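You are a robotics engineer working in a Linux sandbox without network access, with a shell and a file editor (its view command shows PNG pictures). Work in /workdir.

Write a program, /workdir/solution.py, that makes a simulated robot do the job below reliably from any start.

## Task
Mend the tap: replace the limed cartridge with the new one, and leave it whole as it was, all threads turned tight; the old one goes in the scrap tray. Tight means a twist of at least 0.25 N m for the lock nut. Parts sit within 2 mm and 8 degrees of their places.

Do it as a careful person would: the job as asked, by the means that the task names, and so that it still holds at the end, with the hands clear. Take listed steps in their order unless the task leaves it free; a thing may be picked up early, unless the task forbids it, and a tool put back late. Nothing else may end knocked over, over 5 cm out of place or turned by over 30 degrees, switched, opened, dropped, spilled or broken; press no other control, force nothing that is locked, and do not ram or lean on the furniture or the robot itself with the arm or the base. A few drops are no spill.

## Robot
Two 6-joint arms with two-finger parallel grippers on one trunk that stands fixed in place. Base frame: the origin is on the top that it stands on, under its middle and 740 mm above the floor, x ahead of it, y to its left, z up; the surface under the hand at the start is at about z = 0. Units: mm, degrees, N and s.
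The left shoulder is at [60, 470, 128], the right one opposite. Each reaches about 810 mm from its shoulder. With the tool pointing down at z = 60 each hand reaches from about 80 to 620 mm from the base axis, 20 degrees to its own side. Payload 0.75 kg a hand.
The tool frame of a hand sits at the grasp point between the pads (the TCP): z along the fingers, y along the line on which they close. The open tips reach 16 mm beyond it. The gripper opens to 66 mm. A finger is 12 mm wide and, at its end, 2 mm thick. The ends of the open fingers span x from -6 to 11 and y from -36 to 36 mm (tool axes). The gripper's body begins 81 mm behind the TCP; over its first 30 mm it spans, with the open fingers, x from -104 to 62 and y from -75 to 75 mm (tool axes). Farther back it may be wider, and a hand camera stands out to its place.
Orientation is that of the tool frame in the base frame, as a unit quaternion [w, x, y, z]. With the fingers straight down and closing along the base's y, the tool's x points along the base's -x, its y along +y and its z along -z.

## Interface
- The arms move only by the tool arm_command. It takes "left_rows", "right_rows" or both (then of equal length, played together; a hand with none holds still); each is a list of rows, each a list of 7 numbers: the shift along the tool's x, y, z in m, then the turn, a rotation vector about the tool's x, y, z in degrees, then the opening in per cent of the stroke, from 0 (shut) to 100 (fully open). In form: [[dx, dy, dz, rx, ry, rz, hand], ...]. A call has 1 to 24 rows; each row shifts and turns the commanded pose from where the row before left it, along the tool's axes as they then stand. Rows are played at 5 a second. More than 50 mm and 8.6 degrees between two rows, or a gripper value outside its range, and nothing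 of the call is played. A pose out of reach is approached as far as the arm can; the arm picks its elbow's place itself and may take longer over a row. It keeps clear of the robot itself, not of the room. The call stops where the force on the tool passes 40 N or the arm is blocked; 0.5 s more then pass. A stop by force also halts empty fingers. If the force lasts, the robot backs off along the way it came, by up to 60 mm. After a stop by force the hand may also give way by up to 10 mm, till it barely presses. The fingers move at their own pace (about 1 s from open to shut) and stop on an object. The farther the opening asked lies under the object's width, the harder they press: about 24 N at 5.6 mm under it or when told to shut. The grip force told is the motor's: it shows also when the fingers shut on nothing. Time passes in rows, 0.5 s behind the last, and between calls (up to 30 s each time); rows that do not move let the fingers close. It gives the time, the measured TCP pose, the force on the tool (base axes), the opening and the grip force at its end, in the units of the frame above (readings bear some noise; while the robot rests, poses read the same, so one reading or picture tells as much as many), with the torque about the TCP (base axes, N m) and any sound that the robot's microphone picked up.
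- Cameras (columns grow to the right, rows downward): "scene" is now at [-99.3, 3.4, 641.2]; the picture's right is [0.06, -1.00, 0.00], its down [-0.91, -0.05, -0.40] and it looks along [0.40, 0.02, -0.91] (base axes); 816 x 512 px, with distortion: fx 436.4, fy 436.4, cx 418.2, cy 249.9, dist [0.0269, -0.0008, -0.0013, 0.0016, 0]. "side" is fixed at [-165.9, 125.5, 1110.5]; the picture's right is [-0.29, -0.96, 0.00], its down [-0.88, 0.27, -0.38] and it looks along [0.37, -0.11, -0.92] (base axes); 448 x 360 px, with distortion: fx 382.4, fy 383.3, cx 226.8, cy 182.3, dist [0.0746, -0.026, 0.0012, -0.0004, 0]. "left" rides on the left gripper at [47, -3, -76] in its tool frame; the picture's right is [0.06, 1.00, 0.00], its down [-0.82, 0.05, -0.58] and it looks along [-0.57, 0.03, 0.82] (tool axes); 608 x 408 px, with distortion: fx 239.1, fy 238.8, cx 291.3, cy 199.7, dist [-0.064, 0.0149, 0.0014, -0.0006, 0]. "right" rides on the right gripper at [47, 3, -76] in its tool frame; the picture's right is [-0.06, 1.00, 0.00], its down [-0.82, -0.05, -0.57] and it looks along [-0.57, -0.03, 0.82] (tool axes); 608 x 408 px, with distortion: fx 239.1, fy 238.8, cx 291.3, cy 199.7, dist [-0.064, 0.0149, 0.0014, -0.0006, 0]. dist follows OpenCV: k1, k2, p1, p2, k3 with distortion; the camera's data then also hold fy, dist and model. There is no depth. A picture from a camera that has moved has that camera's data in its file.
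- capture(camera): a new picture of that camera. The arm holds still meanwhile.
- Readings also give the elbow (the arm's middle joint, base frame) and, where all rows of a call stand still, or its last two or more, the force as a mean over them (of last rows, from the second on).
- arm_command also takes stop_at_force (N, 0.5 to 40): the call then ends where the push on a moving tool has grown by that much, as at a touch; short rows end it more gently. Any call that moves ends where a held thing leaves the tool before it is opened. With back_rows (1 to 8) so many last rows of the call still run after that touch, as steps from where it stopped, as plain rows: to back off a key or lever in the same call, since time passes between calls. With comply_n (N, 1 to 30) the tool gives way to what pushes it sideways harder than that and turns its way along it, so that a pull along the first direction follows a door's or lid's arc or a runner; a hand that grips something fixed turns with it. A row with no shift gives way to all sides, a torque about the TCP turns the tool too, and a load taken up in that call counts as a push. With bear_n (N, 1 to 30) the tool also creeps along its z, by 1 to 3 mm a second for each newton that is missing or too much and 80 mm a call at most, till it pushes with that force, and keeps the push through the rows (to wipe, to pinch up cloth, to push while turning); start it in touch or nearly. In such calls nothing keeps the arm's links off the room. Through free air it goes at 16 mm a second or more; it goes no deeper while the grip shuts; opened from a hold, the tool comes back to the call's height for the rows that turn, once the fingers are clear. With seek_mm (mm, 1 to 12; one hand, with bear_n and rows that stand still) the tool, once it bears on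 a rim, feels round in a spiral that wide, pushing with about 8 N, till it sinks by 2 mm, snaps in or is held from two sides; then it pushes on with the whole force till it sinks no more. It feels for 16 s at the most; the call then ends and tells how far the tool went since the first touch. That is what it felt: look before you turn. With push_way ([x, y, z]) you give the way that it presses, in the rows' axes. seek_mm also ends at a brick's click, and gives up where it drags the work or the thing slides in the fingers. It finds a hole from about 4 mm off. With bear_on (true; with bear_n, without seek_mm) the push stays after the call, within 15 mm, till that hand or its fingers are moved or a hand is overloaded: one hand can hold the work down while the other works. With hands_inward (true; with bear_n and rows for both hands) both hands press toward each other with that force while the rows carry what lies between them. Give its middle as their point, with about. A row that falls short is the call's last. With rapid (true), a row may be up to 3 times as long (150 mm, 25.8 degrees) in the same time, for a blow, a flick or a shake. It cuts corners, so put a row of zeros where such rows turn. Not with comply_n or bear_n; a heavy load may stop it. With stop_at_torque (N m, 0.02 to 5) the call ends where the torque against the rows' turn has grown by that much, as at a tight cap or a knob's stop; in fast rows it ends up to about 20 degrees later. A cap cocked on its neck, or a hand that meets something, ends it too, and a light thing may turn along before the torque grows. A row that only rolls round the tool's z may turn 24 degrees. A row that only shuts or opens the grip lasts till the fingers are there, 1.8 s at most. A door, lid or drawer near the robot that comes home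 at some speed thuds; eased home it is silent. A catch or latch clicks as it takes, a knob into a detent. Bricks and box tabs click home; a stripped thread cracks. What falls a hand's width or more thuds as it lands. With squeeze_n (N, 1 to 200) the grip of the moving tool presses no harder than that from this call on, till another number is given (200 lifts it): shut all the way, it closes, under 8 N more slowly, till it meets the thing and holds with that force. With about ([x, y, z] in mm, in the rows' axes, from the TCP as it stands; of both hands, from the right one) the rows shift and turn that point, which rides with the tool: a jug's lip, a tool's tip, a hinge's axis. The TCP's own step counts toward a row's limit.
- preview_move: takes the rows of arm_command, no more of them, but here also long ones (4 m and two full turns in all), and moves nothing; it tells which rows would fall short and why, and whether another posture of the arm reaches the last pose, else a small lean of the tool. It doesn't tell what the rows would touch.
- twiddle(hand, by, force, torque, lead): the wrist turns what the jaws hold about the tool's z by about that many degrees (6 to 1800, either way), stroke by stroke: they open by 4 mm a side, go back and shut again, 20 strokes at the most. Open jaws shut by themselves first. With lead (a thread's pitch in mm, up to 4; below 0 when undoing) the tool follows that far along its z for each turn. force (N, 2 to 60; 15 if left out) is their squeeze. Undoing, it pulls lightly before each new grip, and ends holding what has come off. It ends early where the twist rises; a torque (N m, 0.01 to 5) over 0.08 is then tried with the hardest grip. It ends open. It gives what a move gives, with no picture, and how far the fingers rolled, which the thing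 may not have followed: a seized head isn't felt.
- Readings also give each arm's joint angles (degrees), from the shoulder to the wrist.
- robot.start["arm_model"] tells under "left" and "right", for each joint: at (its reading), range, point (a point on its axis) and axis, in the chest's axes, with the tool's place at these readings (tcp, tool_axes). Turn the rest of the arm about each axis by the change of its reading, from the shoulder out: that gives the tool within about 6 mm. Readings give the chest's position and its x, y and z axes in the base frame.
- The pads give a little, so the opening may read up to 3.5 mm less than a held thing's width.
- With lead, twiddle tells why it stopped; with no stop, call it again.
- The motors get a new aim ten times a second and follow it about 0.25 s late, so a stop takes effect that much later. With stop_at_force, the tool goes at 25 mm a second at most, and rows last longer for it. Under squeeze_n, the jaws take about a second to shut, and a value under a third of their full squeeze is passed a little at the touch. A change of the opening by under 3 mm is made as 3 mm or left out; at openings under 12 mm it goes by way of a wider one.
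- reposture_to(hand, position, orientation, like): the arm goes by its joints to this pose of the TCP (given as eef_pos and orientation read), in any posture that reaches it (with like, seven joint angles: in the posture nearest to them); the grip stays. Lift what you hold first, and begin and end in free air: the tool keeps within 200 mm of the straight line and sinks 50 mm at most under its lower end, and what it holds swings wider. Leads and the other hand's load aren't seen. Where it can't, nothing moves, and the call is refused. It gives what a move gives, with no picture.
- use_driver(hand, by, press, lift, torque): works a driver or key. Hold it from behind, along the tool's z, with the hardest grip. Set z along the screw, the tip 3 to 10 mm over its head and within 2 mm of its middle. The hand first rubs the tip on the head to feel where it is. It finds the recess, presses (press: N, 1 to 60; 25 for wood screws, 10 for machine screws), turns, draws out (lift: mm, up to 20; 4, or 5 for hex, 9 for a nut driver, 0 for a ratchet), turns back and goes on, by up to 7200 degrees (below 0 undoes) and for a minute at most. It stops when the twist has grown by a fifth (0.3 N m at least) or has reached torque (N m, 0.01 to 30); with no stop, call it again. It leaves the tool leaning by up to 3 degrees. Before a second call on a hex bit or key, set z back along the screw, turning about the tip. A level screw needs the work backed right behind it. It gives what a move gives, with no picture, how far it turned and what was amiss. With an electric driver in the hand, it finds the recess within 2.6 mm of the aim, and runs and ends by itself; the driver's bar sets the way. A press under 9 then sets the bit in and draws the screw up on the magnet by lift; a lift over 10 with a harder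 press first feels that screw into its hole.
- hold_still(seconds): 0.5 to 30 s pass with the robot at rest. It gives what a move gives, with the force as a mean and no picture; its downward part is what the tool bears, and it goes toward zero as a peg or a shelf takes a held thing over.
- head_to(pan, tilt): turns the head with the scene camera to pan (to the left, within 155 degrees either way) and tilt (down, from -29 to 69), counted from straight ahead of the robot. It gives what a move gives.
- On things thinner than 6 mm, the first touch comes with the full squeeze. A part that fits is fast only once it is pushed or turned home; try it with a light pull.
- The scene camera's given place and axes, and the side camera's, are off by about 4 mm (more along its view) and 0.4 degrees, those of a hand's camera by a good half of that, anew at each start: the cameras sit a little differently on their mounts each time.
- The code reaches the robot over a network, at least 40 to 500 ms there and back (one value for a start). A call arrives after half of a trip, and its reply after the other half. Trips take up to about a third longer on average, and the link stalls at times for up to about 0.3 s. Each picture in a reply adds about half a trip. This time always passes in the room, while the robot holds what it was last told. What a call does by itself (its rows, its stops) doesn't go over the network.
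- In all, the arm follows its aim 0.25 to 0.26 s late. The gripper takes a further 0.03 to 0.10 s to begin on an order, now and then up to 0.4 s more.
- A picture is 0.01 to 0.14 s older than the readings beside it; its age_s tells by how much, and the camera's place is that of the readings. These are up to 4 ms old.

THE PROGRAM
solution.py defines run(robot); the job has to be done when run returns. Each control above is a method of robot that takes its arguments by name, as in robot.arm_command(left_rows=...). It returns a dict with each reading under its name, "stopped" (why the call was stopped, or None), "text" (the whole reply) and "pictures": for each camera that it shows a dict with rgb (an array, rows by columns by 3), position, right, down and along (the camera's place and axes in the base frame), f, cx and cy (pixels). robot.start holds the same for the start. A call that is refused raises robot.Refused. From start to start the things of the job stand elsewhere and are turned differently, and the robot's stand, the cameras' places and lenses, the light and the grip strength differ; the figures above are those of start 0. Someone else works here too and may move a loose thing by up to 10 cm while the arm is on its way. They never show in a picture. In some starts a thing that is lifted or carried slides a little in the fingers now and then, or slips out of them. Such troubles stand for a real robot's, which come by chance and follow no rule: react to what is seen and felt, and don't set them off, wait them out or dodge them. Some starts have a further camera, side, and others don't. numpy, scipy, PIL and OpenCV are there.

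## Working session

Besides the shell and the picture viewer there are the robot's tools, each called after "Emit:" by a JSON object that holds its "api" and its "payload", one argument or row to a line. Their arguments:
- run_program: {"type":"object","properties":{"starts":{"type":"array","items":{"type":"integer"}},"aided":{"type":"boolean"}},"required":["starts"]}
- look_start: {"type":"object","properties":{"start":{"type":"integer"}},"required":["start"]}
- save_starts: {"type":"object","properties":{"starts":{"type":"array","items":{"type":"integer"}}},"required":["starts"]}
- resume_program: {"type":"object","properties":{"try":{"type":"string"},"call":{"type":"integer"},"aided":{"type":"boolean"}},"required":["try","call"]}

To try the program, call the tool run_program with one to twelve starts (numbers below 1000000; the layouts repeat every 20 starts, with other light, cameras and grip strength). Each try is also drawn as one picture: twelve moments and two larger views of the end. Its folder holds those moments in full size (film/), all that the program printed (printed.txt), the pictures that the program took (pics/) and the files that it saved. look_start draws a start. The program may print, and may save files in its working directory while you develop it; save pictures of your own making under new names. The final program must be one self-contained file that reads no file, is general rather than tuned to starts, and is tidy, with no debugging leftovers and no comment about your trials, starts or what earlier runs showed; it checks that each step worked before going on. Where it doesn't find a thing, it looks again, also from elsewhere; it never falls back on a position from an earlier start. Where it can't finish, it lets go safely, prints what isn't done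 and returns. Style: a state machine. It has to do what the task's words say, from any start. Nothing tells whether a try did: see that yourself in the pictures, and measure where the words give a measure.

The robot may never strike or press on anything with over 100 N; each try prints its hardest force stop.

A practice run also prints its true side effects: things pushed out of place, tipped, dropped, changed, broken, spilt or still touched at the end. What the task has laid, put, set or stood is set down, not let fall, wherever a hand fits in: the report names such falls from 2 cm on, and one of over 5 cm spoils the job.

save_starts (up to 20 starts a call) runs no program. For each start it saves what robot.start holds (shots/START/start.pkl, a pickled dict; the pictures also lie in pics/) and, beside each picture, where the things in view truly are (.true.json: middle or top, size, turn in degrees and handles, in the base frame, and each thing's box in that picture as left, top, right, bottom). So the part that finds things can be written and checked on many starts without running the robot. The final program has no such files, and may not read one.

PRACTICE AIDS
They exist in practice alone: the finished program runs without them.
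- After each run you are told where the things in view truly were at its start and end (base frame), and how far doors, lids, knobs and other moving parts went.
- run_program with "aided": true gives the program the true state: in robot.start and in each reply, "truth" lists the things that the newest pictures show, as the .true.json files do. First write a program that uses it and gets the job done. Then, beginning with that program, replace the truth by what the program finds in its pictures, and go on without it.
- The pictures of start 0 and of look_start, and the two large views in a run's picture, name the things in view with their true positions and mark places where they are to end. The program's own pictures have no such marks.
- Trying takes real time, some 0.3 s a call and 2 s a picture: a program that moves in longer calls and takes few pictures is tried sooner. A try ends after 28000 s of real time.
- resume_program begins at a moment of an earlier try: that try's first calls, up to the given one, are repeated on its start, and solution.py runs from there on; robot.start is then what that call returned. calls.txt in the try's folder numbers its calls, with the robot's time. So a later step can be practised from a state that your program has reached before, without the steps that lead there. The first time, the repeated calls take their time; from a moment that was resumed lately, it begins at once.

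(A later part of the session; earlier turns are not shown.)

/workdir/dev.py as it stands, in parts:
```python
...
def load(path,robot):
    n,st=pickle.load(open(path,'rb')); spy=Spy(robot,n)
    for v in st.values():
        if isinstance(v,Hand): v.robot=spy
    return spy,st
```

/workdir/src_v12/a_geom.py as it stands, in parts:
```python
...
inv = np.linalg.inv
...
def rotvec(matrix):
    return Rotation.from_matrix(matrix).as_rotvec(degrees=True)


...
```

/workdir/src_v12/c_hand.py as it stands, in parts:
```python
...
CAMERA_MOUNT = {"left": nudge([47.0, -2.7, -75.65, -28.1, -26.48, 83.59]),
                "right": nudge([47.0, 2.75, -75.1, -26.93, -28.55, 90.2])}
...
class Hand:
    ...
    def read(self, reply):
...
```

```bash
cd /workdir && cat src/d_parts.py
```

```text
# ---------------------------------------------------------------- the parts and how they look

QUARTER_TURN = ((0, 42, 40), (0, 42, -50))
LEAN_OVER = ((0, 42, 0), (0, 42, -50))
# The wrist swings the lever's handle under its hub; standing on the handle's end, it then turns on in the fingers.
LEVER_FLIP = ((0, 105, 40), (0, 105, -70), (0, 80, -70), (21, 64, -50), (36, 45, -30), (45, 24, -10), (45, 24, -36))


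def pads_at(x, z, lean, turn=0.0):
    """The tool's pose in a part's frame, from the place of the middle between its pads."""
    return pointing_down([x, 0, z], 180 + turn, lean) @ frame(-PADS)


@dataclass(eq=False)
class Form:
    """A part as it rests one way up. Its frame is under its middle; upright and in place, it lies as the tap's does."""

    name: str
    radius: float
    height: float
    grip: float              # height of the TCP over its foot when it is held
    width: float             # what the gripper reads then
    shape: tuple = None      # its outer wall, and the circles of its bore from the top down, as (radius, height)
    cap: tuple = None        # the wall of a narrower cap on top, which has a square stem between the dots
    dots: tuple = None       # distance and height of its red and blue dot; the red one is towards y
    pieces: list = None      # if it has neither shape nor dots: the corners of its convex pieces
    handle: float = 0.0      # how far along x a handle or stem stands out
    tipped: int = 0          # how far it has tipped over
    swing: tuple = ()        # the way of the pads, as (x, z, lean), that turns it back,
    becomes: int = 0         # and which of the part's forms it has then
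    edge: int = 0            # if it stands on its edge: the side of y that its foot faces, and that the pads swing to

    def grasp(self, turn=0.0, lean=0.0):
        """The tool's pose in the part's frame, with the part in the middle of the pads."""
        return pads_at(0, self.grip - PADS[2], lean, turn)

    def station(self, x, z, lean):
        """The tool's pose in the part's frame at a station of its swing."""
        if self.edge:
            return frame([0, self.edge * x, z], rot([self.edge * lean, 0, 0])) @ pads_at(0, 0, 0)
        return pads_at(x, z, lean)

    def righting(self):
        """The tool's poses from taking a fallen part to standing it down again."""
        (_, _, first), (x, _, last) = self.swing[0], self.swing[-1]
        return [self.grasp(0, first), *itertools.starmap(self.station, self.swing), self.station(x, 22, last)]

    def footprint(self):
        handle = [[x, y, 15.0] for x in np.linspace(0, self.handle, 7) for y in (-9, 9)]
        return np.vstack([circle(self.radius, 0.0, 12), handle])


class Part:
    """A part of the tap: where it is, and in which of its forms. The first of them is the upright one."""

    def __init__(self, seat, catch, slack, *forms, place="tap"):
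        self.forms, self.form = forms, forms[0]
        self.seat = seat      # height of its foot when it is in place
        self.catch = catch    # height of its foot where it may catch on the way there
        self.slack = slack    # this close to its seat, there is nothing more for it to catch on
        self.place = place    # tap, loose on the tap, hand, table, tray or unknown
        self.pose = None      # in the base frame, when it is not in a hand
        self.held = None      # in the tool frame, when it is

    def __getattr__(self, name):
        return getattr(self.form, name)


def lathed(wall):
    return np.vstack([circle(radius, height, 32) for radius, height in wall])


def on_its_side(name, width, middle, *walls):
    """The form of a turned part that lies on its first wall, with that height of it over the frame's origin."""
    radius = max(walls[0])[0]
    pose = frame(radius * UP, rot([0, -90, 0])) @ frame(-middle * UP)
    return Form(name, radius, 2 * radius, radius + 11, width, pieces=[apply(pose, lathed(wall)) for wall in walls],
                handle=middle - walls[-1][-1][1], tipped=90, swing=QUARTER_TURN)


def on_its_edge(name, radius, thickness, pieces, side, handle=0.0, dip=0.0):
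    """The form of a disc that stands on its rim with its foot to that side of y, and a handle's end on the table."""
    pose = frame(radius * UP, rot([0, -dip, 0]) @ rot([90 * side, 0, 0])) @ frame(-thickness / 2 * UP)
    return Form(name, radius, 2 * radius, radius + 14, thickness, pieces=[apply(pose, piece) for piece in pieces],
                handle=handle, tipped=90, swing=LEAN_OVER, edge=side)


def cup_forms(name, radius, height, grip, width, wall, bore, hollow):
    """The forms of a part that is open below; hollow is its bore as seen from there."""
    overturned = [(r, height - z) for r, z in wall], hollow
    return (Form(name, radius, height, grip, width, (wall, bore)), on_its_side(name, width, height / 2, wall),
            Form(name, radius, height, height / 2 + 11, width, overturned, tipped=180, swing=QUARTER_TURN, becomes=1))


def cartridge_forms(name, grip):
    body, cap, stem = [(17.5, 4.5), (17.5, 40.5), (16.5, 41.5)], [(12.05, 41.5), (12.05, 61.55)], [(5, 61.55), (5, 80)]
    return (Form(name, 17.5, 80, grip, 22.6, (body, []), cap, dots=(16, 61.55)),
            on_its_side(name, 34, 23, body, cap, stem))


def lever_forms(name):
    hub = lathed([(22, 0), (22, 20), (19, 23), (10, 26)])
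    handle = [[x, y, z + up] for x, half, z in ((-20, 8.5, 17), (-89, 9.5, 28)) for y in (-half, half) for up in (0, 5)]
    overturned = frame(26 * UP, rot([0, -184, 0]))
    pieces = [apply(overturned, hub), apply(overturned, handle)]
    return (Form(name, 22, 33, 20.5, 43, dots=(9.88, 26.5), handle=-90),
            Form(name, 22, 28, 25, 43, pieces=pieces, handle=90, tipped=180, swing=LEVER_FLIP),
            *(on_its_edge(name, 22, 26, [hub, handle], side, -90, 8) for side in (1, -1)))


def ring_forms(name):
    wall, bore = [(17.25, 0), (17.25, 8.7)], [(12.6, 8.7), (12.6, 0)]
    return Form(name, 17.5, 9, 19.5, 34, (wall, bore)), on_its_edge(name, 17.25, 8.7, [lathed(wall)], 1)


def tap_parts():
    """Lever, dome cover, lock nut, pressure ring, limed cartridge and new cartridge."""
    dome = ([(26.85, 0), (26.5, 28.4), (25.6, 31.3), (24.8, 33.8), (23.3, 35.7)],
            [(12.9, 39.2), (12.9, 32.3), (24.75, 0)], [(24.75, 39), (12.9, 6.7)])
    nut = [(23.7, 0), (23.7, 29), (22.7, 30)], [(12.66, 30), (20.85, 0)], [(20.85, 30), (12.66, 4)]
    return [Part(115.7, 133, 7.0, *lever_forms("lever")),
            Part(76.4, 108, 4.5, *cup_forms("dome cover", 27, 39, 31, 53, *dome)),
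            Part(78, 90, 4.5, *cup_forms("lock nut", 24, 30, 24, 47, *nut)),
            Part(95, 114.6, 4.5, *ring_forms("pressure ring")),
            Part(54, 87, 2.5, *cartridge_forms("limed cartridge", 65)),
            Part(54, 87, 2.5, *cartridge_forms("new cartridge", 64), place="table")]


def flat_grid(centre, half, pitch):
    """Points of a level square round the centre; x goes with the columns and y with the rows."""
    span = np.arange(-half, half + pitch / 2, pitch)
    x, y = np.meshgrid(span, span)
    return np.stack([x, y, 0 * x], -1) + centre


DOT_RADIUS = 2.15
STEM_HALF = 4.2


def tinted_spots(view, camera, grid, shiny=False):
    """For red and for blue: that tint on a level grid, and its dot-sized blobs as (strength, row, column).

    On a matt face the tint is weighed against the light there; on a shiny one, dark and bright are only reflections.
    """
    pixels = view.project(grid, camera)
    red, green, blue = (sample(part, pixels) + 4 for part in (view.red, view.green, view.blue))
    tints = np.array([red - np.maximum(green, blue), blue - np.maximum(red, green)])
    tints /= 3 * np.median(view.grey) if shiny else red + green + blue
    size, spots = DOT_RADIUS / norm(grid[0, 1] - grid[0, 0]), []
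    for tint in np.maximum(tints, 0) * view.inside(pixels, 1):
        blob = blurred(tint, 0.5 * size) - blurred(tint, 1.3 * size)
        peaks = np.argwhere((blob == cv2.dilate(blob, np.ones((9, 9)))) & (blob > 0.025))
        spots.append([(blob[r, c], r, c) for r, c in peaks])
    return tints, spots


def find_dots(view, camera, part, reach):
    """The pixels of a part's red and blue dot, near the frame's origin; None if they are not there."""
    def paired(red, blue):
        if abs(norm(red - blue) / apart - 1) > 0.2:
            return False
        from_blue = norm(grid - blue, axis=2) / DOT_RADIUS
        face = (norm(grid - (red + blue) / 2, axis=2) < 0.65 * apart) & (from_blue > 1.5)
        plain, bluest = np.percentile(tints[1][face], [40, 96])
        return bluest - plain < 0.5 * (tints[1][from_blue < 0.6].mean() - plain)

    apart, level = part.dots
    grid = flat_grid(level * UP, reach + apart / 2 + 2 * DOT_RADIUS, max(0.25, reach / 200))
    tints, (reds, blues) = tinted_spots(view, camera, grid, shiny=part.cap is None)
    pairs = [(min(a[0], b[0]) + 0.2 * (a[0] + b[0]), a, b) for a in reds for b in blues
             if paired(grid[a[1:]], grid[b[1:]])]
    if not pairs:
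        return None
    found = []
    for tint, (_, r, c) in zip(tints, max(pairs)[1:]):
        middle = grid[r, c]
        for _ in range(3):
            near = norm(grid - middle, axis=2) < 1.35 * DOT_RADIUS
            top = np.percentile(tint[near], 85)
            weight = np.clip(tint - 0.35 * top, 0, 0.3 * top) * near
            middle = (grid * weight[..., None]).sum((0, 1)) / (weight.sum() + 1e-9)
        found.append(view.project(middle, camera))
    return np.array(found)


def turned_outline(wall, bore, eye, count):
    """Points on the outline of a turned shape, their tangents, and which of them the eye sees."""
    radial = circle(1.0, 0.0, count)
    r, z = np.array(wall, float).T
    k = ((r - (radial @ eye)[:, None]) / (eye[2] - z)).argmax(1)
    points, seen = [radial * r[k, None] + UP * z[k, None]], [np.ones(count, bool)]
    for i, (radius, height) in enumerate(bore):
        points.append(circle(radius, height, count))
        seen.append(np.ones(count, bool))
        for opening, level in bore[:i]:
            passing = points[-1] + (eye - points[-1]) * (level - height) / (eye[2] - height)
            seen[-1] &= norm(passing[:, :2], axis=1) < opening - 0.5
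    return np.vstack(points), np.tile(np.cross(radial, UP), (len(points), 1)), np.concatenate(seen)


def behind(points, eye, half, low, high, order=2):
    """Which points a post on the axis hides from the eye; it is round, or square with an infinite order."""
    share = np.maximum(np.linspace(low, high, 6)[:, None] - points[:, 2], 0) / (eye[2] - points[:, 2])
    return (norm((points + (eye - points) * share[..., None])[..., :2], order, axis=-1) < half).any(0)


def silhouette(pieces, eye):
    """Points round each of some convex pieces, their tangents, and which of them lie on the outline of the whole."""
    def flat(points):
        return (points[:, :2] + (points - eye)[:, :2] * points[:, 2:] / (eye[2] - points[:, 2:])).astype(np.float32)

    hulls = [piece[cv2.convexHull(flat(piece), returnPoints=False)[:, 0]] for piece in pieces]
    outlines = []
    for hull in hulls:
        ring = np.vstack([hull, hull[:1]])
        way = np.r_[0, np.cumsum(norm(np.diff(flat(ring), axis=0), axis=1))]
        before, after = (np.transpose([np.interp(np.arange(1, way[-1] - 1, 3) + by, way, values) for values in ring.T])
                         for by in (-0.5, 0.5))
        points, others = (before + after) / 2, [flat(other) for other in hulls if other is not hull]
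        seen = [all(cv2.pointPolygonTest(other, point.tolist(), True) < -0.5 for other in others)
                for point in flat(points)]
        outlines.append((points, after - before, seen))
    return map(np.concatenate, zip(*outlines))


def outline(part, eye, count=60, with_dots=True):
    """Points on a part's outline (its frame), their tangents, and which of them the eye sees."""
    if part.pieces:
        return silhouette(part.pieces, eye)
    points, tangents, seen = turned_outline(*part.shape, eye, count)
    if part.cap is None:
        return points, tangents, seen
    (radius, low), (_, high) = part.cap
    pieces = [(points, tangents, ~behind(points, eye, radius + 0.7, low, high)),
              turned_outline(part.cap, [], eye, count)]
    for side in (1, -1) if with_dots else ():
        dot, along, whole = turned_outline([(DOT_RADIUS, high)], [], eye, 12)
        pieces.append((dot + [0, side * part.dots[0] / 2, 0], along, whole))
    points, tangents, seen = map(np.concatenate, zip(*pieces))
    return points, tangents, seen & ~behind(points, eye, STEM_HALF + 0.7, high, part.height, np.inf)


def contrast(view, pixels, across, sigma):
    """How sharply the colour changes across the outline at these pixels."""
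    du, dv = view.slopes(sigma)
    flat = pixels.reshape(-1, pixels.shape[-2], 2).astype(np.float32)
    du, dv = (cv2.remap(part, flat, None, cv2.INTER_LINEAR).reshape(*pixels.shape[:-1], 3) for part in (du, dv))
    return norm(du * across[..., :1] + dv * across[..., 1:], axis=-1)


def box_of_shifts(reach, pitch):
    """All shifts within reach along the three axes."""
    spans = [pitch * np.arange(-(far // pitch), far // pitch + 1) for far in reach]
    return np.stack(np.meshgrid(*spans), -1).reshape(-1, 3)


def outline_scores(view, camera, part, pose, shifts):
    """How well a part's outline lies on edges, for each shift from that pose."""
    local = inv(pose) @ camera
    points, tangents, seen = outline(part, local[:3, 3], 40, with_dots=False)
    pixels, across = across_outline(view, local, points[seen] + shifts[:, None], tangents[seen])
    before, sharp, after = (contrast(view, pixels + by * across, across, 1.0) for by in (-2.5, 0.0, 2.5))
    shown = view.shows(pixels)
    ridges = shown * np.maximum(0, sharp - 0.4 * (before + after)) / (sharp + 0.25)
    return ridges.sum(1) / np.maximum(shown.sum(1), 0.75 * seen.sum())


def fit_outline(view, camera, part, pose, leeway):
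    """Draw a part's pose to its edges in the picture; leeway is how far each of its six values may be off.

    Returns the pose and the share of the outline that lies on edges.
    """
    change = np.zeros(6)
    for reach in (4.0, 2.5, 1.5):
        local = inv(pose @ nudge(change)) @ camera
        points, tangents, seen = outline(part, local[:3, 3])
        start, across = across_outline(view, local, points, tangents)
        seen &= view.shows(start)
        steps = np.arange(-reach - 0.25, reach + 0.3, 0.25)
        sharp = contrast(view, start[:, None] + steps[None, :, None] * across[:, None], across[:, None], 0.8)
        sharp = gaussian_filter1d(sharp, 1.5, axis=1)
        peaks = (sharp[:, 1:-1] > sharp[:, :-2]) & (sharp[:, 1:-1] >= sharp[:, 2:]) & (sharp[:, 1:-1] > 0.12)
        k = (peaks * np.sqrt(sharp[:, 1:-1]) * (1.5 - (steps[1:-1] / reach) ** 2)).argmax(1) + 1
        good = peaks.any(1) & seen
        weight = np.minimum(1.0, sharp[np.arange(len(k)), k] / 0.8)[:, None]
        edges = points[good], (start + steps[k, None] * across)[good], (across * weight)[good]
        change = least_squares(lambda x: np.r_[tempered(edge_errors(view, inv(pose @ nudge(x)) @ camera, edges), 0.5),
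                                               x / leeway], change).x
    pose = pose @ nudge(change)
    return pose, np.sum(np.abs(edge_errors(view, inv(pose) @ camera, edges)) < 0.7) / max(1, seen.sum())


def looks_like(view, camera, part, pose):
    """Whether the top of a thing at that pose has the part's colour; overturned, a hollow shows dark."""
    def seen(image, points, share):
        return np.percentile(sample(image, view.project(points, inv(pose) @ camera)), share)

    if part.pieces:
        face = circle(4 if part.edge else 8, part.height - 4)
    else:
        radius, height = part.cap[0] if part.cap else part.shape[1][0]
        face = circle(radius + (3 if part.cap else 1.5 if part.tipped else 2.3), height)
    if view.shows(view.project(face, inv(pose) @ camera)).mean() < 0.3:
        return False
    vivid, brass = seen(view.vividness, face, 65) > 0.1, seen(view.blueness, face, 50) < -0.22
    table = seen(view.grey, circle(part.radius + 12, 0), 70)
    light = seen(view.grey, face, 70) / table
    if part.tipped == 180 and part.name != "lock nut":
        hollow = lathed([(r, 26) for r in (1, 2, 3)] if part.pieces else [(r, part.height) for r in (16, 18, 20, 22)])
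        return not (brass or vivid) and seen(view.grey, hollow, 30) < 0.7 * table
    return {"lock nut": brass, "pressure ring": light < 0.6 and not brass, "new cartridge": vivid,
            "limed cartridge": not vivid and (bool(part.cap) or (light > 1.1 and not brass))}.get(part.name, not brass)


def sight_dots(view, camera, part, guess, reach, doubt):
    """A part's pose from its dots; their distance tells its height, where the guess may be off by doubt."""
    apart, level = part.dots
    local = inv(guess) @ camera
    pixels = find_dots(view, local, part, reach)
    if pixels is None:
        return None
    red, blue = view.on_level(pixels, level, local)
    depth = local[2, 3] - level
    blur = 0.3 * depth / norm(pixels[0] - pixels[1])
    higher = depth * (1 - apart / norm(red - blue))
    if abs(higher) > 3.5 * math.hypot(doubt, blur):
        return None
    red, blue = view.on_level(pixels, level + higher * doubt ** 2 / (doubt ** 2 + blur ** 2), local)
    return guess @ turned((red + blue) / 2 - level * UP, heading(red - blue) - 90)


def sight_round(view, camera, part, guess, reach, doubt, tilts=(0,)):
    """A round part's pose from its outline; tilts about its y are tried, and refined if there are several."""
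    shifts = box_of_shifts((reach, reach, min(4, 1.5 * doubt) * (reach < 50)), max(0.7, min(1.6, reach / 7)))
    best = 0.0, guess
    for tilt in tilts:
        pose = guess @ frame(part.grip * UP, rot([0, tilt, 0])) @ frame(-part.grip * UP)
        scores = outline_scores(view, camera, part, pose, shifts)
        if scores.max() > best[0]:
            best = scores.max(), pose @ frame(shifts[scores.argmax()])
    leeway = np.array([3, 3, doubt, 0.5, 2.0 if len(tilts) > 1 else 0.3, 0.1])
    pose, share = fit_outline(view, camera, part, best[1], leeway)
    return pose if best[0] > 0.24 and share > 0.45 else None


def cartridge_guesses(view, camera, part, reach, doubt):
    """Scored poses of a cartridge near the frame's origin, each from one dot and the outline round it."""
    apart, level = part.dots
    grid = flat_grid(level * UP, reach + apart, max(0.25, reach / 200))
    dots = {side: [(spot[0], grid[spot[1:]]) for spot in sorted(same)[-3:]]
            for side, same in zip((1, -1), tinted_spots(view, camera, grid)[1])}
    leans = [lean for lean in box_of_shifts((19, 19, 0), 6.2) if norm(lean) < 21]
    for side, lean in itertools.product(dots, leans):
        for strength, dot in dots[side]:
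            pose = frame(dot, rot(lean)) @ frame(-level * UP)
            ray = (camera[:3, 3] - dot) @ rot(lean)
            nearer = box_of_shifts((0, 0, 1.3 * doubt), 0.035 * ray[2])[:, 2:] * ray / ray[2]
            inwards = np.tile(circle(apart / 2, 0.0, 48), (len(nearer), 1))
            shifts = inwards + np.repeat(nearer, 48, 0)
            opposite = view.on_level(view.project(apply(pose, shifts + inwards + level * UP), camera), level, camera)
            paired = np.any([norm(opposite - other, axis=1) < 2 for _, other in dots[-side]], axis=0)
            scores = outline_scores(view, camera, part, pose, shifts) + 0.12 * paired
            k = scores.argmax()
            score = scores[k] + min(0.2, strength) - 0.002 * norm(lean)
            yield score, pose @ turned(shifts[k], heading(side * inwards[k]) + 90)


def sight_cartridge(view, camera, part, guess, reach, doubt):
    """A cartridge's pose. Its foot is narrow, so it may lean, and its stem may hide one of the dots."""
    local, best = inv(guess) @ camera, (0.0, None)
    guesses = sorted(cartridge_guesses(view, local, part, reach, doubt), key=lambda entry: -entry[0])
    for _, pose in guesses[:8]:
        pose, share = fit_outline(view, local, part, pose, np.array([4, 4, doubt, 3, 3, 8]))
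        score = outline_scores(view, local, part, pose, np.zeros((1, 3)))[0] + share - 0.004 * tilt_of(pose)
        near = norm(apply(pose, part.grip * UP)[:2]) < 1.4 * reach
        if score > best[0] and near and looks_like(view, local, part, pose):
            best = score, guess @ pose
    return best[1] if best[0] > 0.9 else None


def fallen_guesses(view, camera, part, reach):
    """Scored poses of a fallen part near the frame's origin, one for each way that it may be turned."""
    level, half = part.radius, 2 * math.ceil(max(abs(part.handle), part.radius) / 2 + 8)
    grid = flat_grid(level * UP, 2 * math.ceil(reach / 2) + half, 2)
    pixels = view.project(grid, camera)
    colours = np.sqrt(cv2.remap(view.rgb, pixels.astype(np.float32), None, cv2.INTER_LINEAR) + 4)
    along_y, along_x = np.gradient(blurred(colours, 0.6), axis=(0, 1))
    edges = ((along_x + 1j * along_y) ** 2).sum(2)
    edges *= view.shows(pixels) / (np.abs(edges) + 0.15)
    for yaw in range(0, 360, 6):
        pose = turned((0, 0, 0), yaw)
        points, tangents, seen = silhouette(part.pieces, apply(inv(pose), camera[:3, 3]))
        start, end = (view.on_level(view.project(apply(pose, ends[seen]), camera), level, camera)
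                      for ends in (points, points + tangents))
        template = np.zeros((half + 1, half + 1), complex)
        columns, rows = np.clip(np.round((start[:, :2] + half) / 2).astype(int), 0, half).T
        np.add.at(template, (rows, columns), -np.exp(-2j * np.arctan2(*(end - start).T[1::-1])) / seen.sum())
        scores = fftconvolve(edges, template[::-1, ::-1], "valid").real
        row, column = np.unravel_index(scores.argmax(), scores.shape)
        yield scores.max(), shifted(pose, grid[row + half // 2, column + half // 2] - level * UP)


def sight_fallen(view, camera, part, guess, reach, doubt):
    """The pose of a part that lies on its side or on its back, turned any way."""
    def likeliest(centre, within):
        scored = sorted(fallen_guesses(view, shifted(local, -centre), part, within), key=lambda entry: -entry[0])
        scored = [(score, shifted(pose, centre)) for score, pose in scored]
        return [(score, pose) for score, pose in scored if looks_like(view, local, part, pose)][:4]

    local, best = inv(guess) @ camera, (0.0, None)
    guesses = likeliest(np.zeros(3), reach)
    if guesses and reach > 20:
        guesses = likeliest(guesses[0][1][:3, 3], 14)
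    for score, pose in guesses:
        if score > min(0.46, 0.2 + reach / 150):
            pose, share = fit_outline(view, local, part, pose, np.array([4, 4, doubt + 1, 0.3, 2, 8]))
            if share > 0.55 and share + score > best[0]:
                best = share + score, guess @ pose
    return best[1]


def stood_up(part, pose):
    """The pose of a part that is turned upright about its grip."""
    return turned(apply(pose, part.grip * UP) - part.grip * UP, yaw_of(pose))


def sight(view, camera, part, guess, reach, doubt):
    """The pose of a resting part near the guess, in the frame that the camera's pose is given in; or None."""
    method = sight_fallen if part.pieces else sight_cartridge if part.cap else sight_dots if part.dots else sight_round
    pose = method(view, camera, part, stood_up(part, guess), reach, doubt)
    return pose if pose is None or tilt_of(pose) > 6 else stood_up(part, pose)


def identify(view, forms, guess, doubt):
    """Which of a part's forms rests round about the guess, and its pose; or None twice. The lever's dots settle it."""
    found = [(0.0, None, None)]
    for form in forms:
        pose = sight(view, view.pose, form, guess, 60 if form.pieces else 110, doubt)
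        if pose is not None and form.dots and not form.cap:
            return form, pose
        if pose is not None and looks_like(view, view.pose, form, pose):
            score = outline_scores(view, view.pose, form, pose, np.zeros((1, 3)))[0]
            found.append((score + (form.tipped == 180) * (0.04 if form.pieces else 0.1), form, pose))
    return max(found, key=lambda entry: entry[0])[1:]


def agree(form, pose, other, doubt):
    """Whether two sightings of a part show it at the same place, and turned the same way."""
    return norm(apply(pose - other, form.height / 2 * UP)[:2]) < 4 + doubt and turn_between(pose, other) < 20
```

```bash
cd /workdir && cat tail_dev.py; ls runs/074_start718 | head -20; ls runs/074_start718/pics | head -60; cat show.py; cat x_swap.py
```

```text
# ================================================================ development harness
import pickle, time, traceback, os
np.set_printoptions(suppress=True, linewidth=220, precision=2)
_out = None
def log(*a):
    global _out
    if _out is None: _out = open('out.txt', 'w')
    print(*a, file=_out, flush=True)
USUAL = ('stopped','text','time','truth','pictures','chest position','chest axes','head pan, tilt','arm_model')
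class Spy:
    def __init__(s, r, n=0): s.r = r; s.n = n; s.start = r.start; s.Refused = r.Refused; s.truth = {}; s.last = r.start
    def __getattr__(s, k):
        f = getattr(s.r, k)
        def g(**a):
            s.n += 1; r = f(**a); s.last = r
            for t in r.get('truth') or []: s.truth[t['name']] = t
            return r
        return g
JOB = None
Part.__setstate__ = lambda s, d: s.__dict__.update(d)
def rel(p):
    return p if JOB is None or JOB.axis is None else p - JOB.axis[:3, 3]
def pp(T, absolute=False):
    if T is None: return None
    return f"{(T[:3,3] if absolute else rel(T[:3,3])).round(1)}{np.degrees(T[:2,2]).round(1)} y{yaw_of(T):.1f}".replace('  ',' ').replace('  ',' ').replace('[ ','[').replace(' ]',']')
_send = Hand.send
def send(h, rows, **o):
    try:
        return _send(h, rows, **o)
    finally:
        ex = {k: v for k, v in h.reply.items() if k not in USUAL and not k.startswith(('left_', 'right_')) and 'joints allow' not in k}
        oo = ' '.join(f"{k.replace('stop_at_','s')}={v:g}" for k, v in o.items() if np.isscalar(v))
        log(f" [{h.robot.n}] {h.side[0]}{len(rows)} {oo} {pp(h.pose)} F={h.force.round(0).astype(int)} Mz={h.moment[2]} w={h.width}", (h.reply['stopped'] or '').replace('stopped in ','STOP ')[:60], str(ex or '')[:200])
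Hand.send = send
_look = Hand.look
def look(h):
    v = _look(h); r = h.robot.last; pic = r['pictures'][h.side]; n = h.robot.n
    pickle.dump(dict(pic=pic, pose=v.pose, tool=h.pose, mount=h.mount, q=h.q, width=h.width, truth=r.get('truth'), axis=JOB.axis, side=h.side), open(f'snap_{n:03d}.pkl', 'wb'))
    cv2.imwrite(f'snap_{n:03d}.png', pic['rgb'][:, :, ::-1]); v.n = n
    log(f"  [{n}] LOOK", *[f"{t['name']}={rel(np.array(t.get('centre', t.get('top')))).round(1)}/{t.get('yaw')}/t{t.get('tilt')}" for t in r.get('truth') or [] if JOB.plan and t['name'].replace('tap ', '') == JOB.part.name.replace('new ', '')])
    return v
Hand.look = look
def spy_on(name, tell):
    f = globals()[name]
    def g(*a, **k):
        r = f(*a, **k); log('     ', name, tell(f, a, k, r))
        if name.startswith('sight_') and hasattr(a[0], 'n'):
            with open('sights.pkl', 'ab') as o: pickle.dump((name, a[0].n, a[1], (a[2].name, a[2].tipped), a[3:], k, r), o)
        return r
    globals()[name] = g
spy_on('sight_dots', lambda f, a, k, r: f"{a[2].name}: {pp(r, a[1] is not a[0].pose)}")
spy_on('sight_round', lambda f, a, k, r: f"{a[2].name}: {pp(r, a[1] is not a[0].pose)} {getattr(sight_round, 'info', '')}")
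spy_on('sight_cartridge', lambda f, a, k, r: f"{a[2].name}: {pp(r, a[1] is not a[0].pose)} {getattr(sight_cartridge, 'info', '')}")
spy_on('sight_fallen', lambda f, a, k, r: f"{a[2].name}: {pp(r, a[1] is not a[0].pose)} {getattr(sight_fallen, 'info', '')}")
spy_on('identify', lambda f, a, k, r: r[0] and f"tipped {r[0].tipped}/{r[0].edge} {pp(r[1])}")
_new_things = Table.new_things
def new_things(t, before, view, part):
    r = _new_things(t, before, view, part); log('      new_things', rel(r)[:, :2].round().astype(int).tolist())
    pickle.dump((before.pic, view.pic, [(p.place, p.pose, p.forms.index(p.form)) for p in JOB.parts], t.tap, t.leaflet, t.tray, JOB.parts.index(part), JOB.robot.last.get('truth')), open(f'scene_{JOB.robot.n}.pkl', 'wb'))
    return r
Table.new_things = new_things
_view = View.__init__
def view_init(v, picture, pose=None):
    _view(v, picture, pose)
    if pose is None: v.pic = picture
View.__init__ = view_init
spy_on('something_in', lambda f, a, k, r: f"{r} {getattr(something_in, 'area', '')}")
spy_on('find_tray', lambda f, a, k, r: pp(r))
spy_on('find_blue_cartridge', lambda f, a, k, r: f"{None if r is None else rel(r)} {getattr(find_blue_cartridge, 'score', '')}")
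spy_on("calibrate", lambda f, a, k, r: f"{len(a[1])} {r[0]:.2f} {pp(r[3], True)} off={r[1]}")
def checkpoint(job):
    spy = job.robot
    job.robot = None; job.__dict__.pop('look_round', None)
    for h in job.hands: h.robot = None
    scene, job.scene = job.scene, job.scene.pic
    pickle.dump((spy.n, job), open(f'ck_{spy.n:03d}.pkl', 'wb'))
    job.robot, job.scene = spy, scene
    for h in job.hands: h.robot = spy
def traced(name):
    f = getattr(Job, name)
    def g(job, *a):
        log(f"== {name} {job.part.name if job.plan else ''} (call {job.robot.n}, t={job.hand.reply['time']:.0f})")
        if name in CHECKPOINTS and job.plan: job.resume_at = name; checkpoint(job)
        try:
            return f(job, *a)
        except Exception as e:
            log('!! TROUBLE', type(e).__name__, e)
            if not isinstance(e, Trouble): log(traceback.format_exc())
            raise
    setattr(Job, name, g)
CHECKPOINTS = ('recover', 'pull', 'unscrew', 'fetch', 'scrap', 'fit', 'tighten', 'turn_over', 'search_table')
for name in CHECKPOINTS + ('park', 'push_over', 'after_slip', 'search_tap', 'check_tray', 'inspect', 'square_stem', 'look_round', 'survey', 'finish', 'give_up'):
    if hasattr(Job, name): traced(name)
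Job.g = lambda s: None
class Loader(pickle.Unpickler):
    def find_class(s, m, n):
        return globals()[n] if n in ('Job', 'Hand', 'Part', 'Form', 'Table', 'Kinematics', 'View') else super().find_class(m, n)
def run(robot):
    global JOB
    import sys, types
    if __name__ not in sys.modules or not hasattr(sys.modules[__name__], 'Job'):
        m = types.ModuleType(__name__); m.__dict__.update(globals()); sys.modules[__name__] = m
    if RESUME:
        n, JOB = Loader(open(RESUME, 'rb')).load(); JOB.robot = Spy(robot, n); JOB.scene = View(JOB.scene)
        for h in JOB.hands: h.robot = JOB.robot
        for a, b in zip(JOB.parts, tap_parts()):
            a.form, a.forms, a.seat, a.catch, a.slack = b.forms[a.forms.index(a.form)], b.forms, b.seat, b.catch, b.slack
        JOB.look_round = getattr(JOB, JOB.resume_at)
        EXTRA(JOB)
    else:
        JOB = Job(Spy(robot))
    JOB.run()
def EXTRA(job): pass
calls.txt
ck_026.pkl
ck_048.pkl
ck_064.pkl
ck_072.pkl
ck_1005.pkl
ck_1023.pkl
ck_1036.pkl
ck_1037.pkl
ck_1102.pkl
ck_1119.pkl
ck_121.pkl
ck_140.pkl
ck_165.pkl
ck_174.pkl
ck_185.pkl
ck_204.pkl
ck_206.pkl
ck_221.pkl
ck_239.pkl
000_left.json
000_left.png
000_right.json
000_right.png
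000_scene.json
000_scene.png
000_side.json
000_side.png
002_scene.json
002_scene.png
005_left.json
005_left.png
009_right.json
009_right.png
013_left.json
013_left.png
016_left.json
016_left.png
020_left.json
020_left.png
024_left.json
024_left.png
028_left.json
028_left.png
031_left.json
031_left.png
043_left.json
043_left.png
072_left.json
072_left.png
084_left.json
084_left.png
089_left.json
089_left.png
093_left.json
093_left.png
1000_left.json
1000_left.png
1017_right.json
1017_right.png
1023_left.json
1023_left.png
1027_left.json
1027_left.png
1031_left.json
1031_left.png
1035_left.json
1035_left.png
1039_left.json
1039_left.png
1043_left.json
1043_left.png
1047_left.json
1047_left.png
1051_left.json
1051_left.png
1056_left.json
1056_left.png
1060_left.json
1060_left.png
import cv2,numpy as np,sys
fs=[a.split(':') for a in sys.argv[1:]]
ims=[cv2.imread(f'runs/{r}_start{s}/snap_{int(n):03d}.png')[:300,76:532] for r,s,n in fs]
for im,f in zip(ims,fs): im[:]=(255*(im/255)**.8); cv2.putText(im,':'.join(f),(3,14),0,.5,(0,255,255),1)
ims+=[0*ims[0]]*(-len(ims)%3)
cv2.imwrite('v/m.png',np.vstack([np.hstack(ims[i:i+3]) for i in range(0,len(ims),3)]))
_survey = Job.survey
def survey(job):
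    if job.table.tap[1, 3] < 45:
        job.helper, job.worker = job.hands; job.hand = job.worker; print('RIGHT WORKER')
    return _survey(job)
Job.survey = survey
```

```bash
cd /workdir && cat src/b_view.py; sed -n 1,141p src/a_geom.py
```

```text
# ---------------------------------------------------------------- pictures


class View:
    """A picture with its lens and the camera's pose."""

    def __init__(self, picture, pose=None):
        self.lens = np.array([[picture["f"], 0, picture["cx"]],
                              [0, picture.get("fy", picture["f"]), picture["cy"]], [0, 0, 1.0]])
        self.dist = np.asarray(picture.get("dist", np.zeros(5)), float)
        told = squared_up(np.c_[picture["right"], picture["down"], picture["along"]])
        self.pose = frame(picture["position"], told) if pose is None else pose
        rgb = np.asarray(picture["rgb"], np.float32)
        self.height, self.width = rgb.shape[:2]
        self.rgb = rgb / self._cast(rgb)
        self.red, self.green, self.blue = (np.ascontiguousarray(self.rgb[..., i]) for i in range(3))
        self.grey = self.rgb.mean(2)
        self.blueness = (self.blue - self.red) / (self.blue + self.red + 20)
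        self.vividness = (self.blue - self.green) / (self.blue + self.green + 20) * (self.blueness > 0.25)
        self.redness = (self.red - np.maximum(self.green, self.blue)) / (self.red + self.green + 20)
        self.free = np.ones(self.grey.shape, np.uint8)
        self._slopes = {}

    @staticmethod
    def _cast(rgb):
        """The colour of the grey table, scaled to a mean of one."""
        pixels = rgb[::4, ::4].reshape(-1, 3)
        level = pixels.mean(1, keepdims=True)
        tints = (pixels / (level + 1))[(level[:, 0] > 45) & (level[:, 0] < 235)]
        cast = np.ones(3, np.float32)
        for width in (0.3, 0.15, 0.08):
            near = tints[np.abs(tints - cast).max(1) < width]
            if len(near) > 200:
                cast = np.median(near, 0)
        return cast / cast.mean()

    def slopes(self, sigma):
        """The colours' gradients along columns and rows, on a scale where shadows weigh like light."""
        if sigma not in self._slopes:
            soft = blurred(np.sqrt(self.rgb + 4), sigma)
            self._slopes[sigma] = cv2.Sobel(soft, -1, 1, 0, scale=1 / 8), cv2.Sobel(soft, -1, 0, 1, scale=1 / 8)
        return self._slopes[sigma]

    def project(self, points, pose=None):
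        pose = self.pose if pose is None else pose
        local = (np.asarray(points, float) - pose[:3, 3]) @ pose[:3, :3]
        depth = np.maximum(local[..., 2], 1.0)
        x, y = np.clip(local[..., 0] / depth, -3, 3), np.clip(local[..., 1] / depth, -3, 3)
        k1, k2, p1, p2, k3 = self.dist
        r = x * x + y * y
        scale = 1 + r * (k1 + r * (k2 + r * k3))
        u = x * scale + 2 * p1 * x * y + p2 * (r + 2 * x * x)
        v = y * scale + p1 * (r + 2 * y * y) + 2 * p2 * x * y
        return np.stack([self.lens[0, 0] * u + self.lens[0, 2], self.lens[1, 1] * v + self.lens[1, 2]], -1)

    def on_level(self, pixels, z, pose):
        """Where the pixels' rays meet the level z."""
        flat = cv2.undistortPointsIter(np.asarray(pixels, float).reshape(-1, 1, 2), self.lens, self.dist,
                                       None, None, (3, 30, 1e-8))[:, 0]
        rays, eye = np.c_[flat, np.ones(len(flat))] @ pose[:3, :3].T, pose[:3, 3]
        return eye + rays * ((z - eye[2]) / np.minimum(rays[:, 2], -1e-3))[:, None]

    def inside(self, pixels, margin=4):
        u, v = pixels[..., 0], pixels[..., 1]
        return (u > margin) & (v > margin) & (u < self.width - 1 - margin) & (v < self.height - 1 - margin)

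    def hide_fingers(self, mount, opening):
        for side in (-1, 1):
            points = [tip + way * up for tip, way in finger_lines(side, opening) for up in range(-1, 80, 10)]
            cv2.fillConvexPoly(self.free, cv2.convexHull(self.project(points, mount).astype(np.int32)), 0)
        self.free = cv2.erode(self.free, np.ones((7, 7)))

    def shows(self, pixels):
        """Which pixels are in the picture and not behind a finger."""
        return self.inside(pixels, 1) & (sample(self.free, pixels) > 0)


def sample(image, pixels):
    return map_coordinates(image, [pixels[..., 1], pixels[..., 0]], order=1, mode="nearest")


def blurred(image, sigma):
    return cv2.GaussianBlur(np.asarray(image, np.float32), (0, 0), sigma)


def across_outline(view, camera, points, tangents):
    """The pixels of outline points and the directions across the outline."""
    pixels = view.project(points, camera)
    along = view.project(points + tangents, camera) - pixels
    return pixels, np.stack([along[..., 1], -along[..., 0]], -1) / (norm(along, axis=-1)[..., None] + 1e-9)


def edge_errors(view, camera, edges):
    points, pixels, across = edges
    return ((view.project(points, camera) - pixels) * across).sum(1)


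def tempered(errors, scale):
    """Errors whose squares grow ever more slowly beyond the scale, so that stray edges count for little."""
    return np.sign(errors) * scale * np.sqrt(np.log1p((errors / scale) ** 2))


def finger_lines(side, opening):
    """The far and the near edge of a finger as its hand's camera sees it: each one's tip and way (tool frame)."""
    return (np.array([[-1.65, side * opening / 2, 16], [-0.167, 0, -1]]),
            np.array([[8.69, side * (opening / 2 + 0.78), 16], [0.254, 0.241 * side, -1]]))


def finger_edges(view, mount, opening, reach):
    """Look across the fingers' expected outline for the step from black: (points, pixels, normals)."""
    points, tangents = [], []
    for side in (-1, 1):
        far, near = finger_lines(side, opening)
        end = np.array([[0, side * opening / 2, 16.36], [1, 0, 0]])
        for (tip, way), steps, sense in ((far, range(3, 58, 3), -side), (near, range(3, 36, 2), side),
                                         (end, range(6), side)):
            points += [tip + way * step for step in steps]
            tangents += [way * sense] * len(steps)
    points = np.array(points)
    start, across = across_outline(view, mount, points, np.array(tangents))
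    steps = np.arange(-reach - 3, reach + 1.01, 0.25)
    grey = sample(view.grey, start[:, None] + steps[None, :, None] * across[:, None])
    rise = gaussian_filter1d(grey, 3, axis=1, order=1)[:, 8:]
    peaks = (rise[:, 1:-1] > rise[:, :-2]) & (rise[:, 1:-1] >= rise[:, 2:]) & (rise[:, 1:-1] > 1)
    k = (peaks * rise[:, 1:-1] / (np.maximum.accumulate(grey, 1)[:, 1:-9] + 10)).argmax(1)
    good = peaks.any(1)
    return points[good], (start + steps[k + 9, None] * across)[good], across[good]


PLATE_HALF = (50.0, 65.0)
PLATE_TOP = 5.0


def plate_outline(eye, count=30):
    """Points on the plate's outline as seen from the eye, with outward normals (tap's frame)."""
    points, normals = [], []
    for axis, side in ((0, 1), (0, -1), (1, 1), (1, -1)):
        edge, normal = np.zeros((count, 3)), np.zeros((count, 3))
        edge[:, axis] = side * PLATE_HALF[axis]
        edge[:, 1 - axis] = np.linspace(-1, 1, count) * (PLATE_HALF[1 - axis] - 4)
        edge[:, 2] = 0.0 if side * eye[axis] > PLATE_HALF[axis] else PLATE_TOP
        normal[:, axis] = side
        points.append(edge)
        normals.append(normal)
    return np.vstack(points), np.vstack(normals)


def plate_edges(view, camera, reach):
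    """Look across the expected outline for the step from blue to table: (points, pixels, normals)."""
    points, normals = plate_outline(camera[:3, 3])
    start = view.project(points, camera)
    along = view.project(points + np.cross(normals, UP), camera) - start
    across = np.c_[along[:, 1], -along[:, 0]] / (norm(along, axis=1)[:, None] + 1e-9)
    across *= np.sign(((view.project(points + normals, camera) - start) * across).sum(1))[:, None]
    steps = np.arange(-reach - 4, reach + 4.01, 0.25)
    line = start[:, None] + steps[None, :, None] * across[:, None]
    rise = gaussian_filter1d(np.sqrt(sample(view.red, line) + 10), 3, axis=1, order=1)
    blue = gaussian_filter1d(sample(view.blueness, line), 2, axis=1)
    score = rise * (np.roll(blue, 10, 1) > 0.15) * (np.roll(blue, -10, 1) < 0.1)
    score[:, :16] = score[:, -16:] = 0
    row, k = np.arange(len(start)), score.argmax(1).clip(16, len(steps) - 17)
    before, peak, after = rise[row, k - 1], rise[row, k], rise[row, k + 1]
    offset = steps[k] + 0.25 * (before - after) / (2 * (before - 2 * peak + after) - 1e-9)
    pixels = start + offset[:, None] * across
    good = (score[row, k] > 0.04) & (peak >= before) & (peak >= after) & view.inside(pixels)
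    return points[good], pixels[good], across[good]


def track_plate(view, camera, search):
    """The plate's edges, found within `search` pixels of where the camera (tap's frame) expects them."""
    points, normals = plate_outline(camera[:3, 3])
    blue = blurred(view.blueness > 0.15, 1.5)
    span = np.arange(-search, search + 1, 2.0)
    shifts = np.stack(np.meshgrid(span, span), -1).reshape(-1, 1, 2)
    best = -np.inf, camera
    for yaw in (-6, -3, 0, 3, 6):
        trial = turned((0, 0, 0), yaw) @ camera
        scores = sum(weight * sample(blue, view.project(points + out * normals, trial) + shifts).sum(1)
                     for out, weight in ((-3, 1.0), (3, -1.0), (12, -0.5)))
        if scores.max() > best[0]:
            centre = view.project([0.0, 0.0, 0.0], trial) + shifts[scores.argmax(), 0]
            best = scores.max(), shifted(trial, -view.on_level(centre, 0.0, trial)[0])
    camera = best[1]
    change = np.zeros(6)
    for reach in (8, 4, 2):
        edges = plate_edges(view, nudge(change) @ camera, reach)
        if len(edges[0]) < 15:
            return None
        change = least_squares(lambda x: np.r_[tempered(edge_errors(view, nudge(x) @ camera, edges), 0.5),
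                                               x[:3] / 20, x[3:] / 6], change).x
    camera = nudge(change) @ camera
    good = np.abs(edge_errors(view, camera, edges)) < 0.8
    return (tuple(part[good] for part in edges), camera) if good.sum() >= 25 else None

import itertools
import math
from dataclasses import dataclass

import cv2
import numpy as np
from scipy.ndimage import gaussian_filter1d, map_coordinates
from scipy.optimize import least_squares
from scipy.signal import fftconvolve
from scipy.spatial.transform import Rotation

# ---------------------------------------------------------------- geometry (mm, degrees)

UP = np.array([0.0, 0.0, 1.0])
inv = np.linalg.inv
norm = np.linalg.norm


def rot(vector):
    """Rotation matrix of a rotation vector."""
    return cv2.Rodrigues(np.radians(np.asarray(vector, float)))[0]


def rotvec(matrix):
    return Rotation.from_matrix(matrix).as_rotvec(degrees=True)


def frame(position=(0, 0, 0), axes=None):
    pose = np.eye(4)
    pose[:3, 3] = position
    if axes is not None:
        pose[:3, :3] = axes
    return pose


def nudge(six):
    """The pose of a shift and a rotation vector."""
    return frame(six[:3], rot(six[3:6]))


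def apply(pose, points):
    return np.asarray(points, float) @ pose[:3, :3].T + pose[:3, 3]


def squared_up(matrix):
    u, _, v = np.linalg.svd(matrix)
    return u @ v


def wrap(angle):
    return (angle + 180.0) % 360.0 - 180.0


def heading(vector):
    return math.degrees(math.atan2(vector[1], vector[0]))


def unit(angle):
    return np.array([math.cos(math.radians(angle)), math.sin(math.radians(angle)), 0.0])


def pointing_down(position, yaw, lean=0.0):
    """Tool pose with the fingers down; at yaw 0 the hand camera is on the robot's side."""
    return frame(position, rot([0, 0, yaw]) @ np.diag([-1.0, 1.0, -1.0]) @ rot([0, lean, 0]))


def yaw_of(pose):
    return wrap(heading(pose[:3, 1]) - 90.0)


def shifted(pose, by):
    return frame(by) @ pose


def at_height(pose, z):
    return shifted(pose, [0, 0, z - pose[2, 3]])


def turned(position, yaw):
    return frame(position, rot([0, 0, yaw]))


def levelled(pose):
    return turned(pose[:3, 3], yaw_of(pose))


def tilt_of(pose):
    return math.degrees(math.acos(min(1.0, abs(pose[2, 2]))))


def turn_between(pose, other):
    return norm(rotvec(pose[:3, :3].T @ other[:3, :3]))


def circle(radius, z, count=48):
    angle = np.linspace(0, 2 * np.pi, count, endpoint=False)
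    return np.c_[radius * np.cos(angle), radius * np.sin(angle), np.full(count, float(z))]


class Kinematics:
    """The six joints of one arm, from the robot's arm model."""

    def __init__(self, model, chest):
        self.used = [i for i, axis in enumerate(model["axis"]) if any(axis)]
        self.at = np.array(model["at"])[self.used]
        self.limits = np.array(model["range"])[self.used]
        self.points = np.array(model["point"])[self.used] + chest
        axes = np.array(model["axis"])[self.used]
        self.axes = axes / norm(axes, axis=1)[:, None]
        self.tool = frame(np.array(model["tcp"]) + chest, squared_up(np.array(model["tool_axes"]).T))
        self.shoulder = self.points[1]

    def chain(self, q):
        """The tool's pose, and each joint's place and axis."""
        pose, points, axes = np.eye(4), [], []
        for point, axis, angle in zip(self.points, self.axes, q - self.at):
            points.append(apply(pose, point))
            axes.append(pose[:3, :3] @ axis)
            turn = rot(axis * angle)
            pose = pose @ frame(point - turn @ point, turn)
        return pose @ self.tool, np.array(points), np.array(axes)

    def pose(self, q):
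        return self.chain(q)[0]

    def linear(self, q, goal):
        """The Jacobian at q and what is left to the goal."""
        pose, points, axes = self.chain(q)
        jacobian = np.vstack([np.radians(np.cross(axes, pose[:3, 3] - points)).T, axes.T])
        return jacobian, np.r_[goal[:3, 3] - pose[:3, 3], rotvec(goal[:3, :3] @ pose[:3, :3].T)]

    def solve(self, goal, q):
        """Joint angles near q that reach the goal, or None."""
        for _ in range(40):
            jacobian, left = self.linear(q, goal)
            if norm(left) < 0.005:
                inside = np.all(q > self.limits[:, 0] + 1) and np.all(q < self.limits[:, 1] - 1)
                return q if inside else None
            step = np.linalg.solve(jacobian.T @ jacobian + 1e-4 * np.eye(6), jacobian.T @ left)
            q = q + step * min(1.0, 20.0 / np.abs(step).max())
        return None
```

```bash
cd /workdir && python3 show.py 074:718:190 074:718:195 074:718:199 074:718:257 074:718:265 074:718:233 && cat > t73.py <<'EOF'
import pickle, sys, glob, numpy as np
sys.argv=sys.argv[:1]
exec(open('src/a_geom.py').read()); exec(open('src/b_view.py').read()); exec(open('src/c_hand.py').read())
np.set_printoptions(suppress=True,precision=2,linewidth=200)
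for n in (5,8,190,199,233):
    s=pickle.load(open(f'runs/074_start718/snap_{n:03d}.pkl','rb'))
    ch=inv(CAMERA_MOUNT[s['side']])@s['mount']
    print(n,s['side'],ch[:3,3],rotvec(ch[:3,:3]), s['pic']['f'])
EOF
python3 t73.py
```

```text
5 left [ 0. -0.  0.] [-0. -0.  0.] 239.1
8 right [ 0. -0.  0.] [-0. -0.  0.] 239.1
190 right [ 0.54 -0.82  0.02] [-0.07  0.6   0.18] 239.1
199 right [ 0.54 -0.82  0.02] [-0.07  0.6   0.18] 239.1
233 left [ 2.14 -1.4   0.38] [0.11 0.27 0.09] 239.1
```

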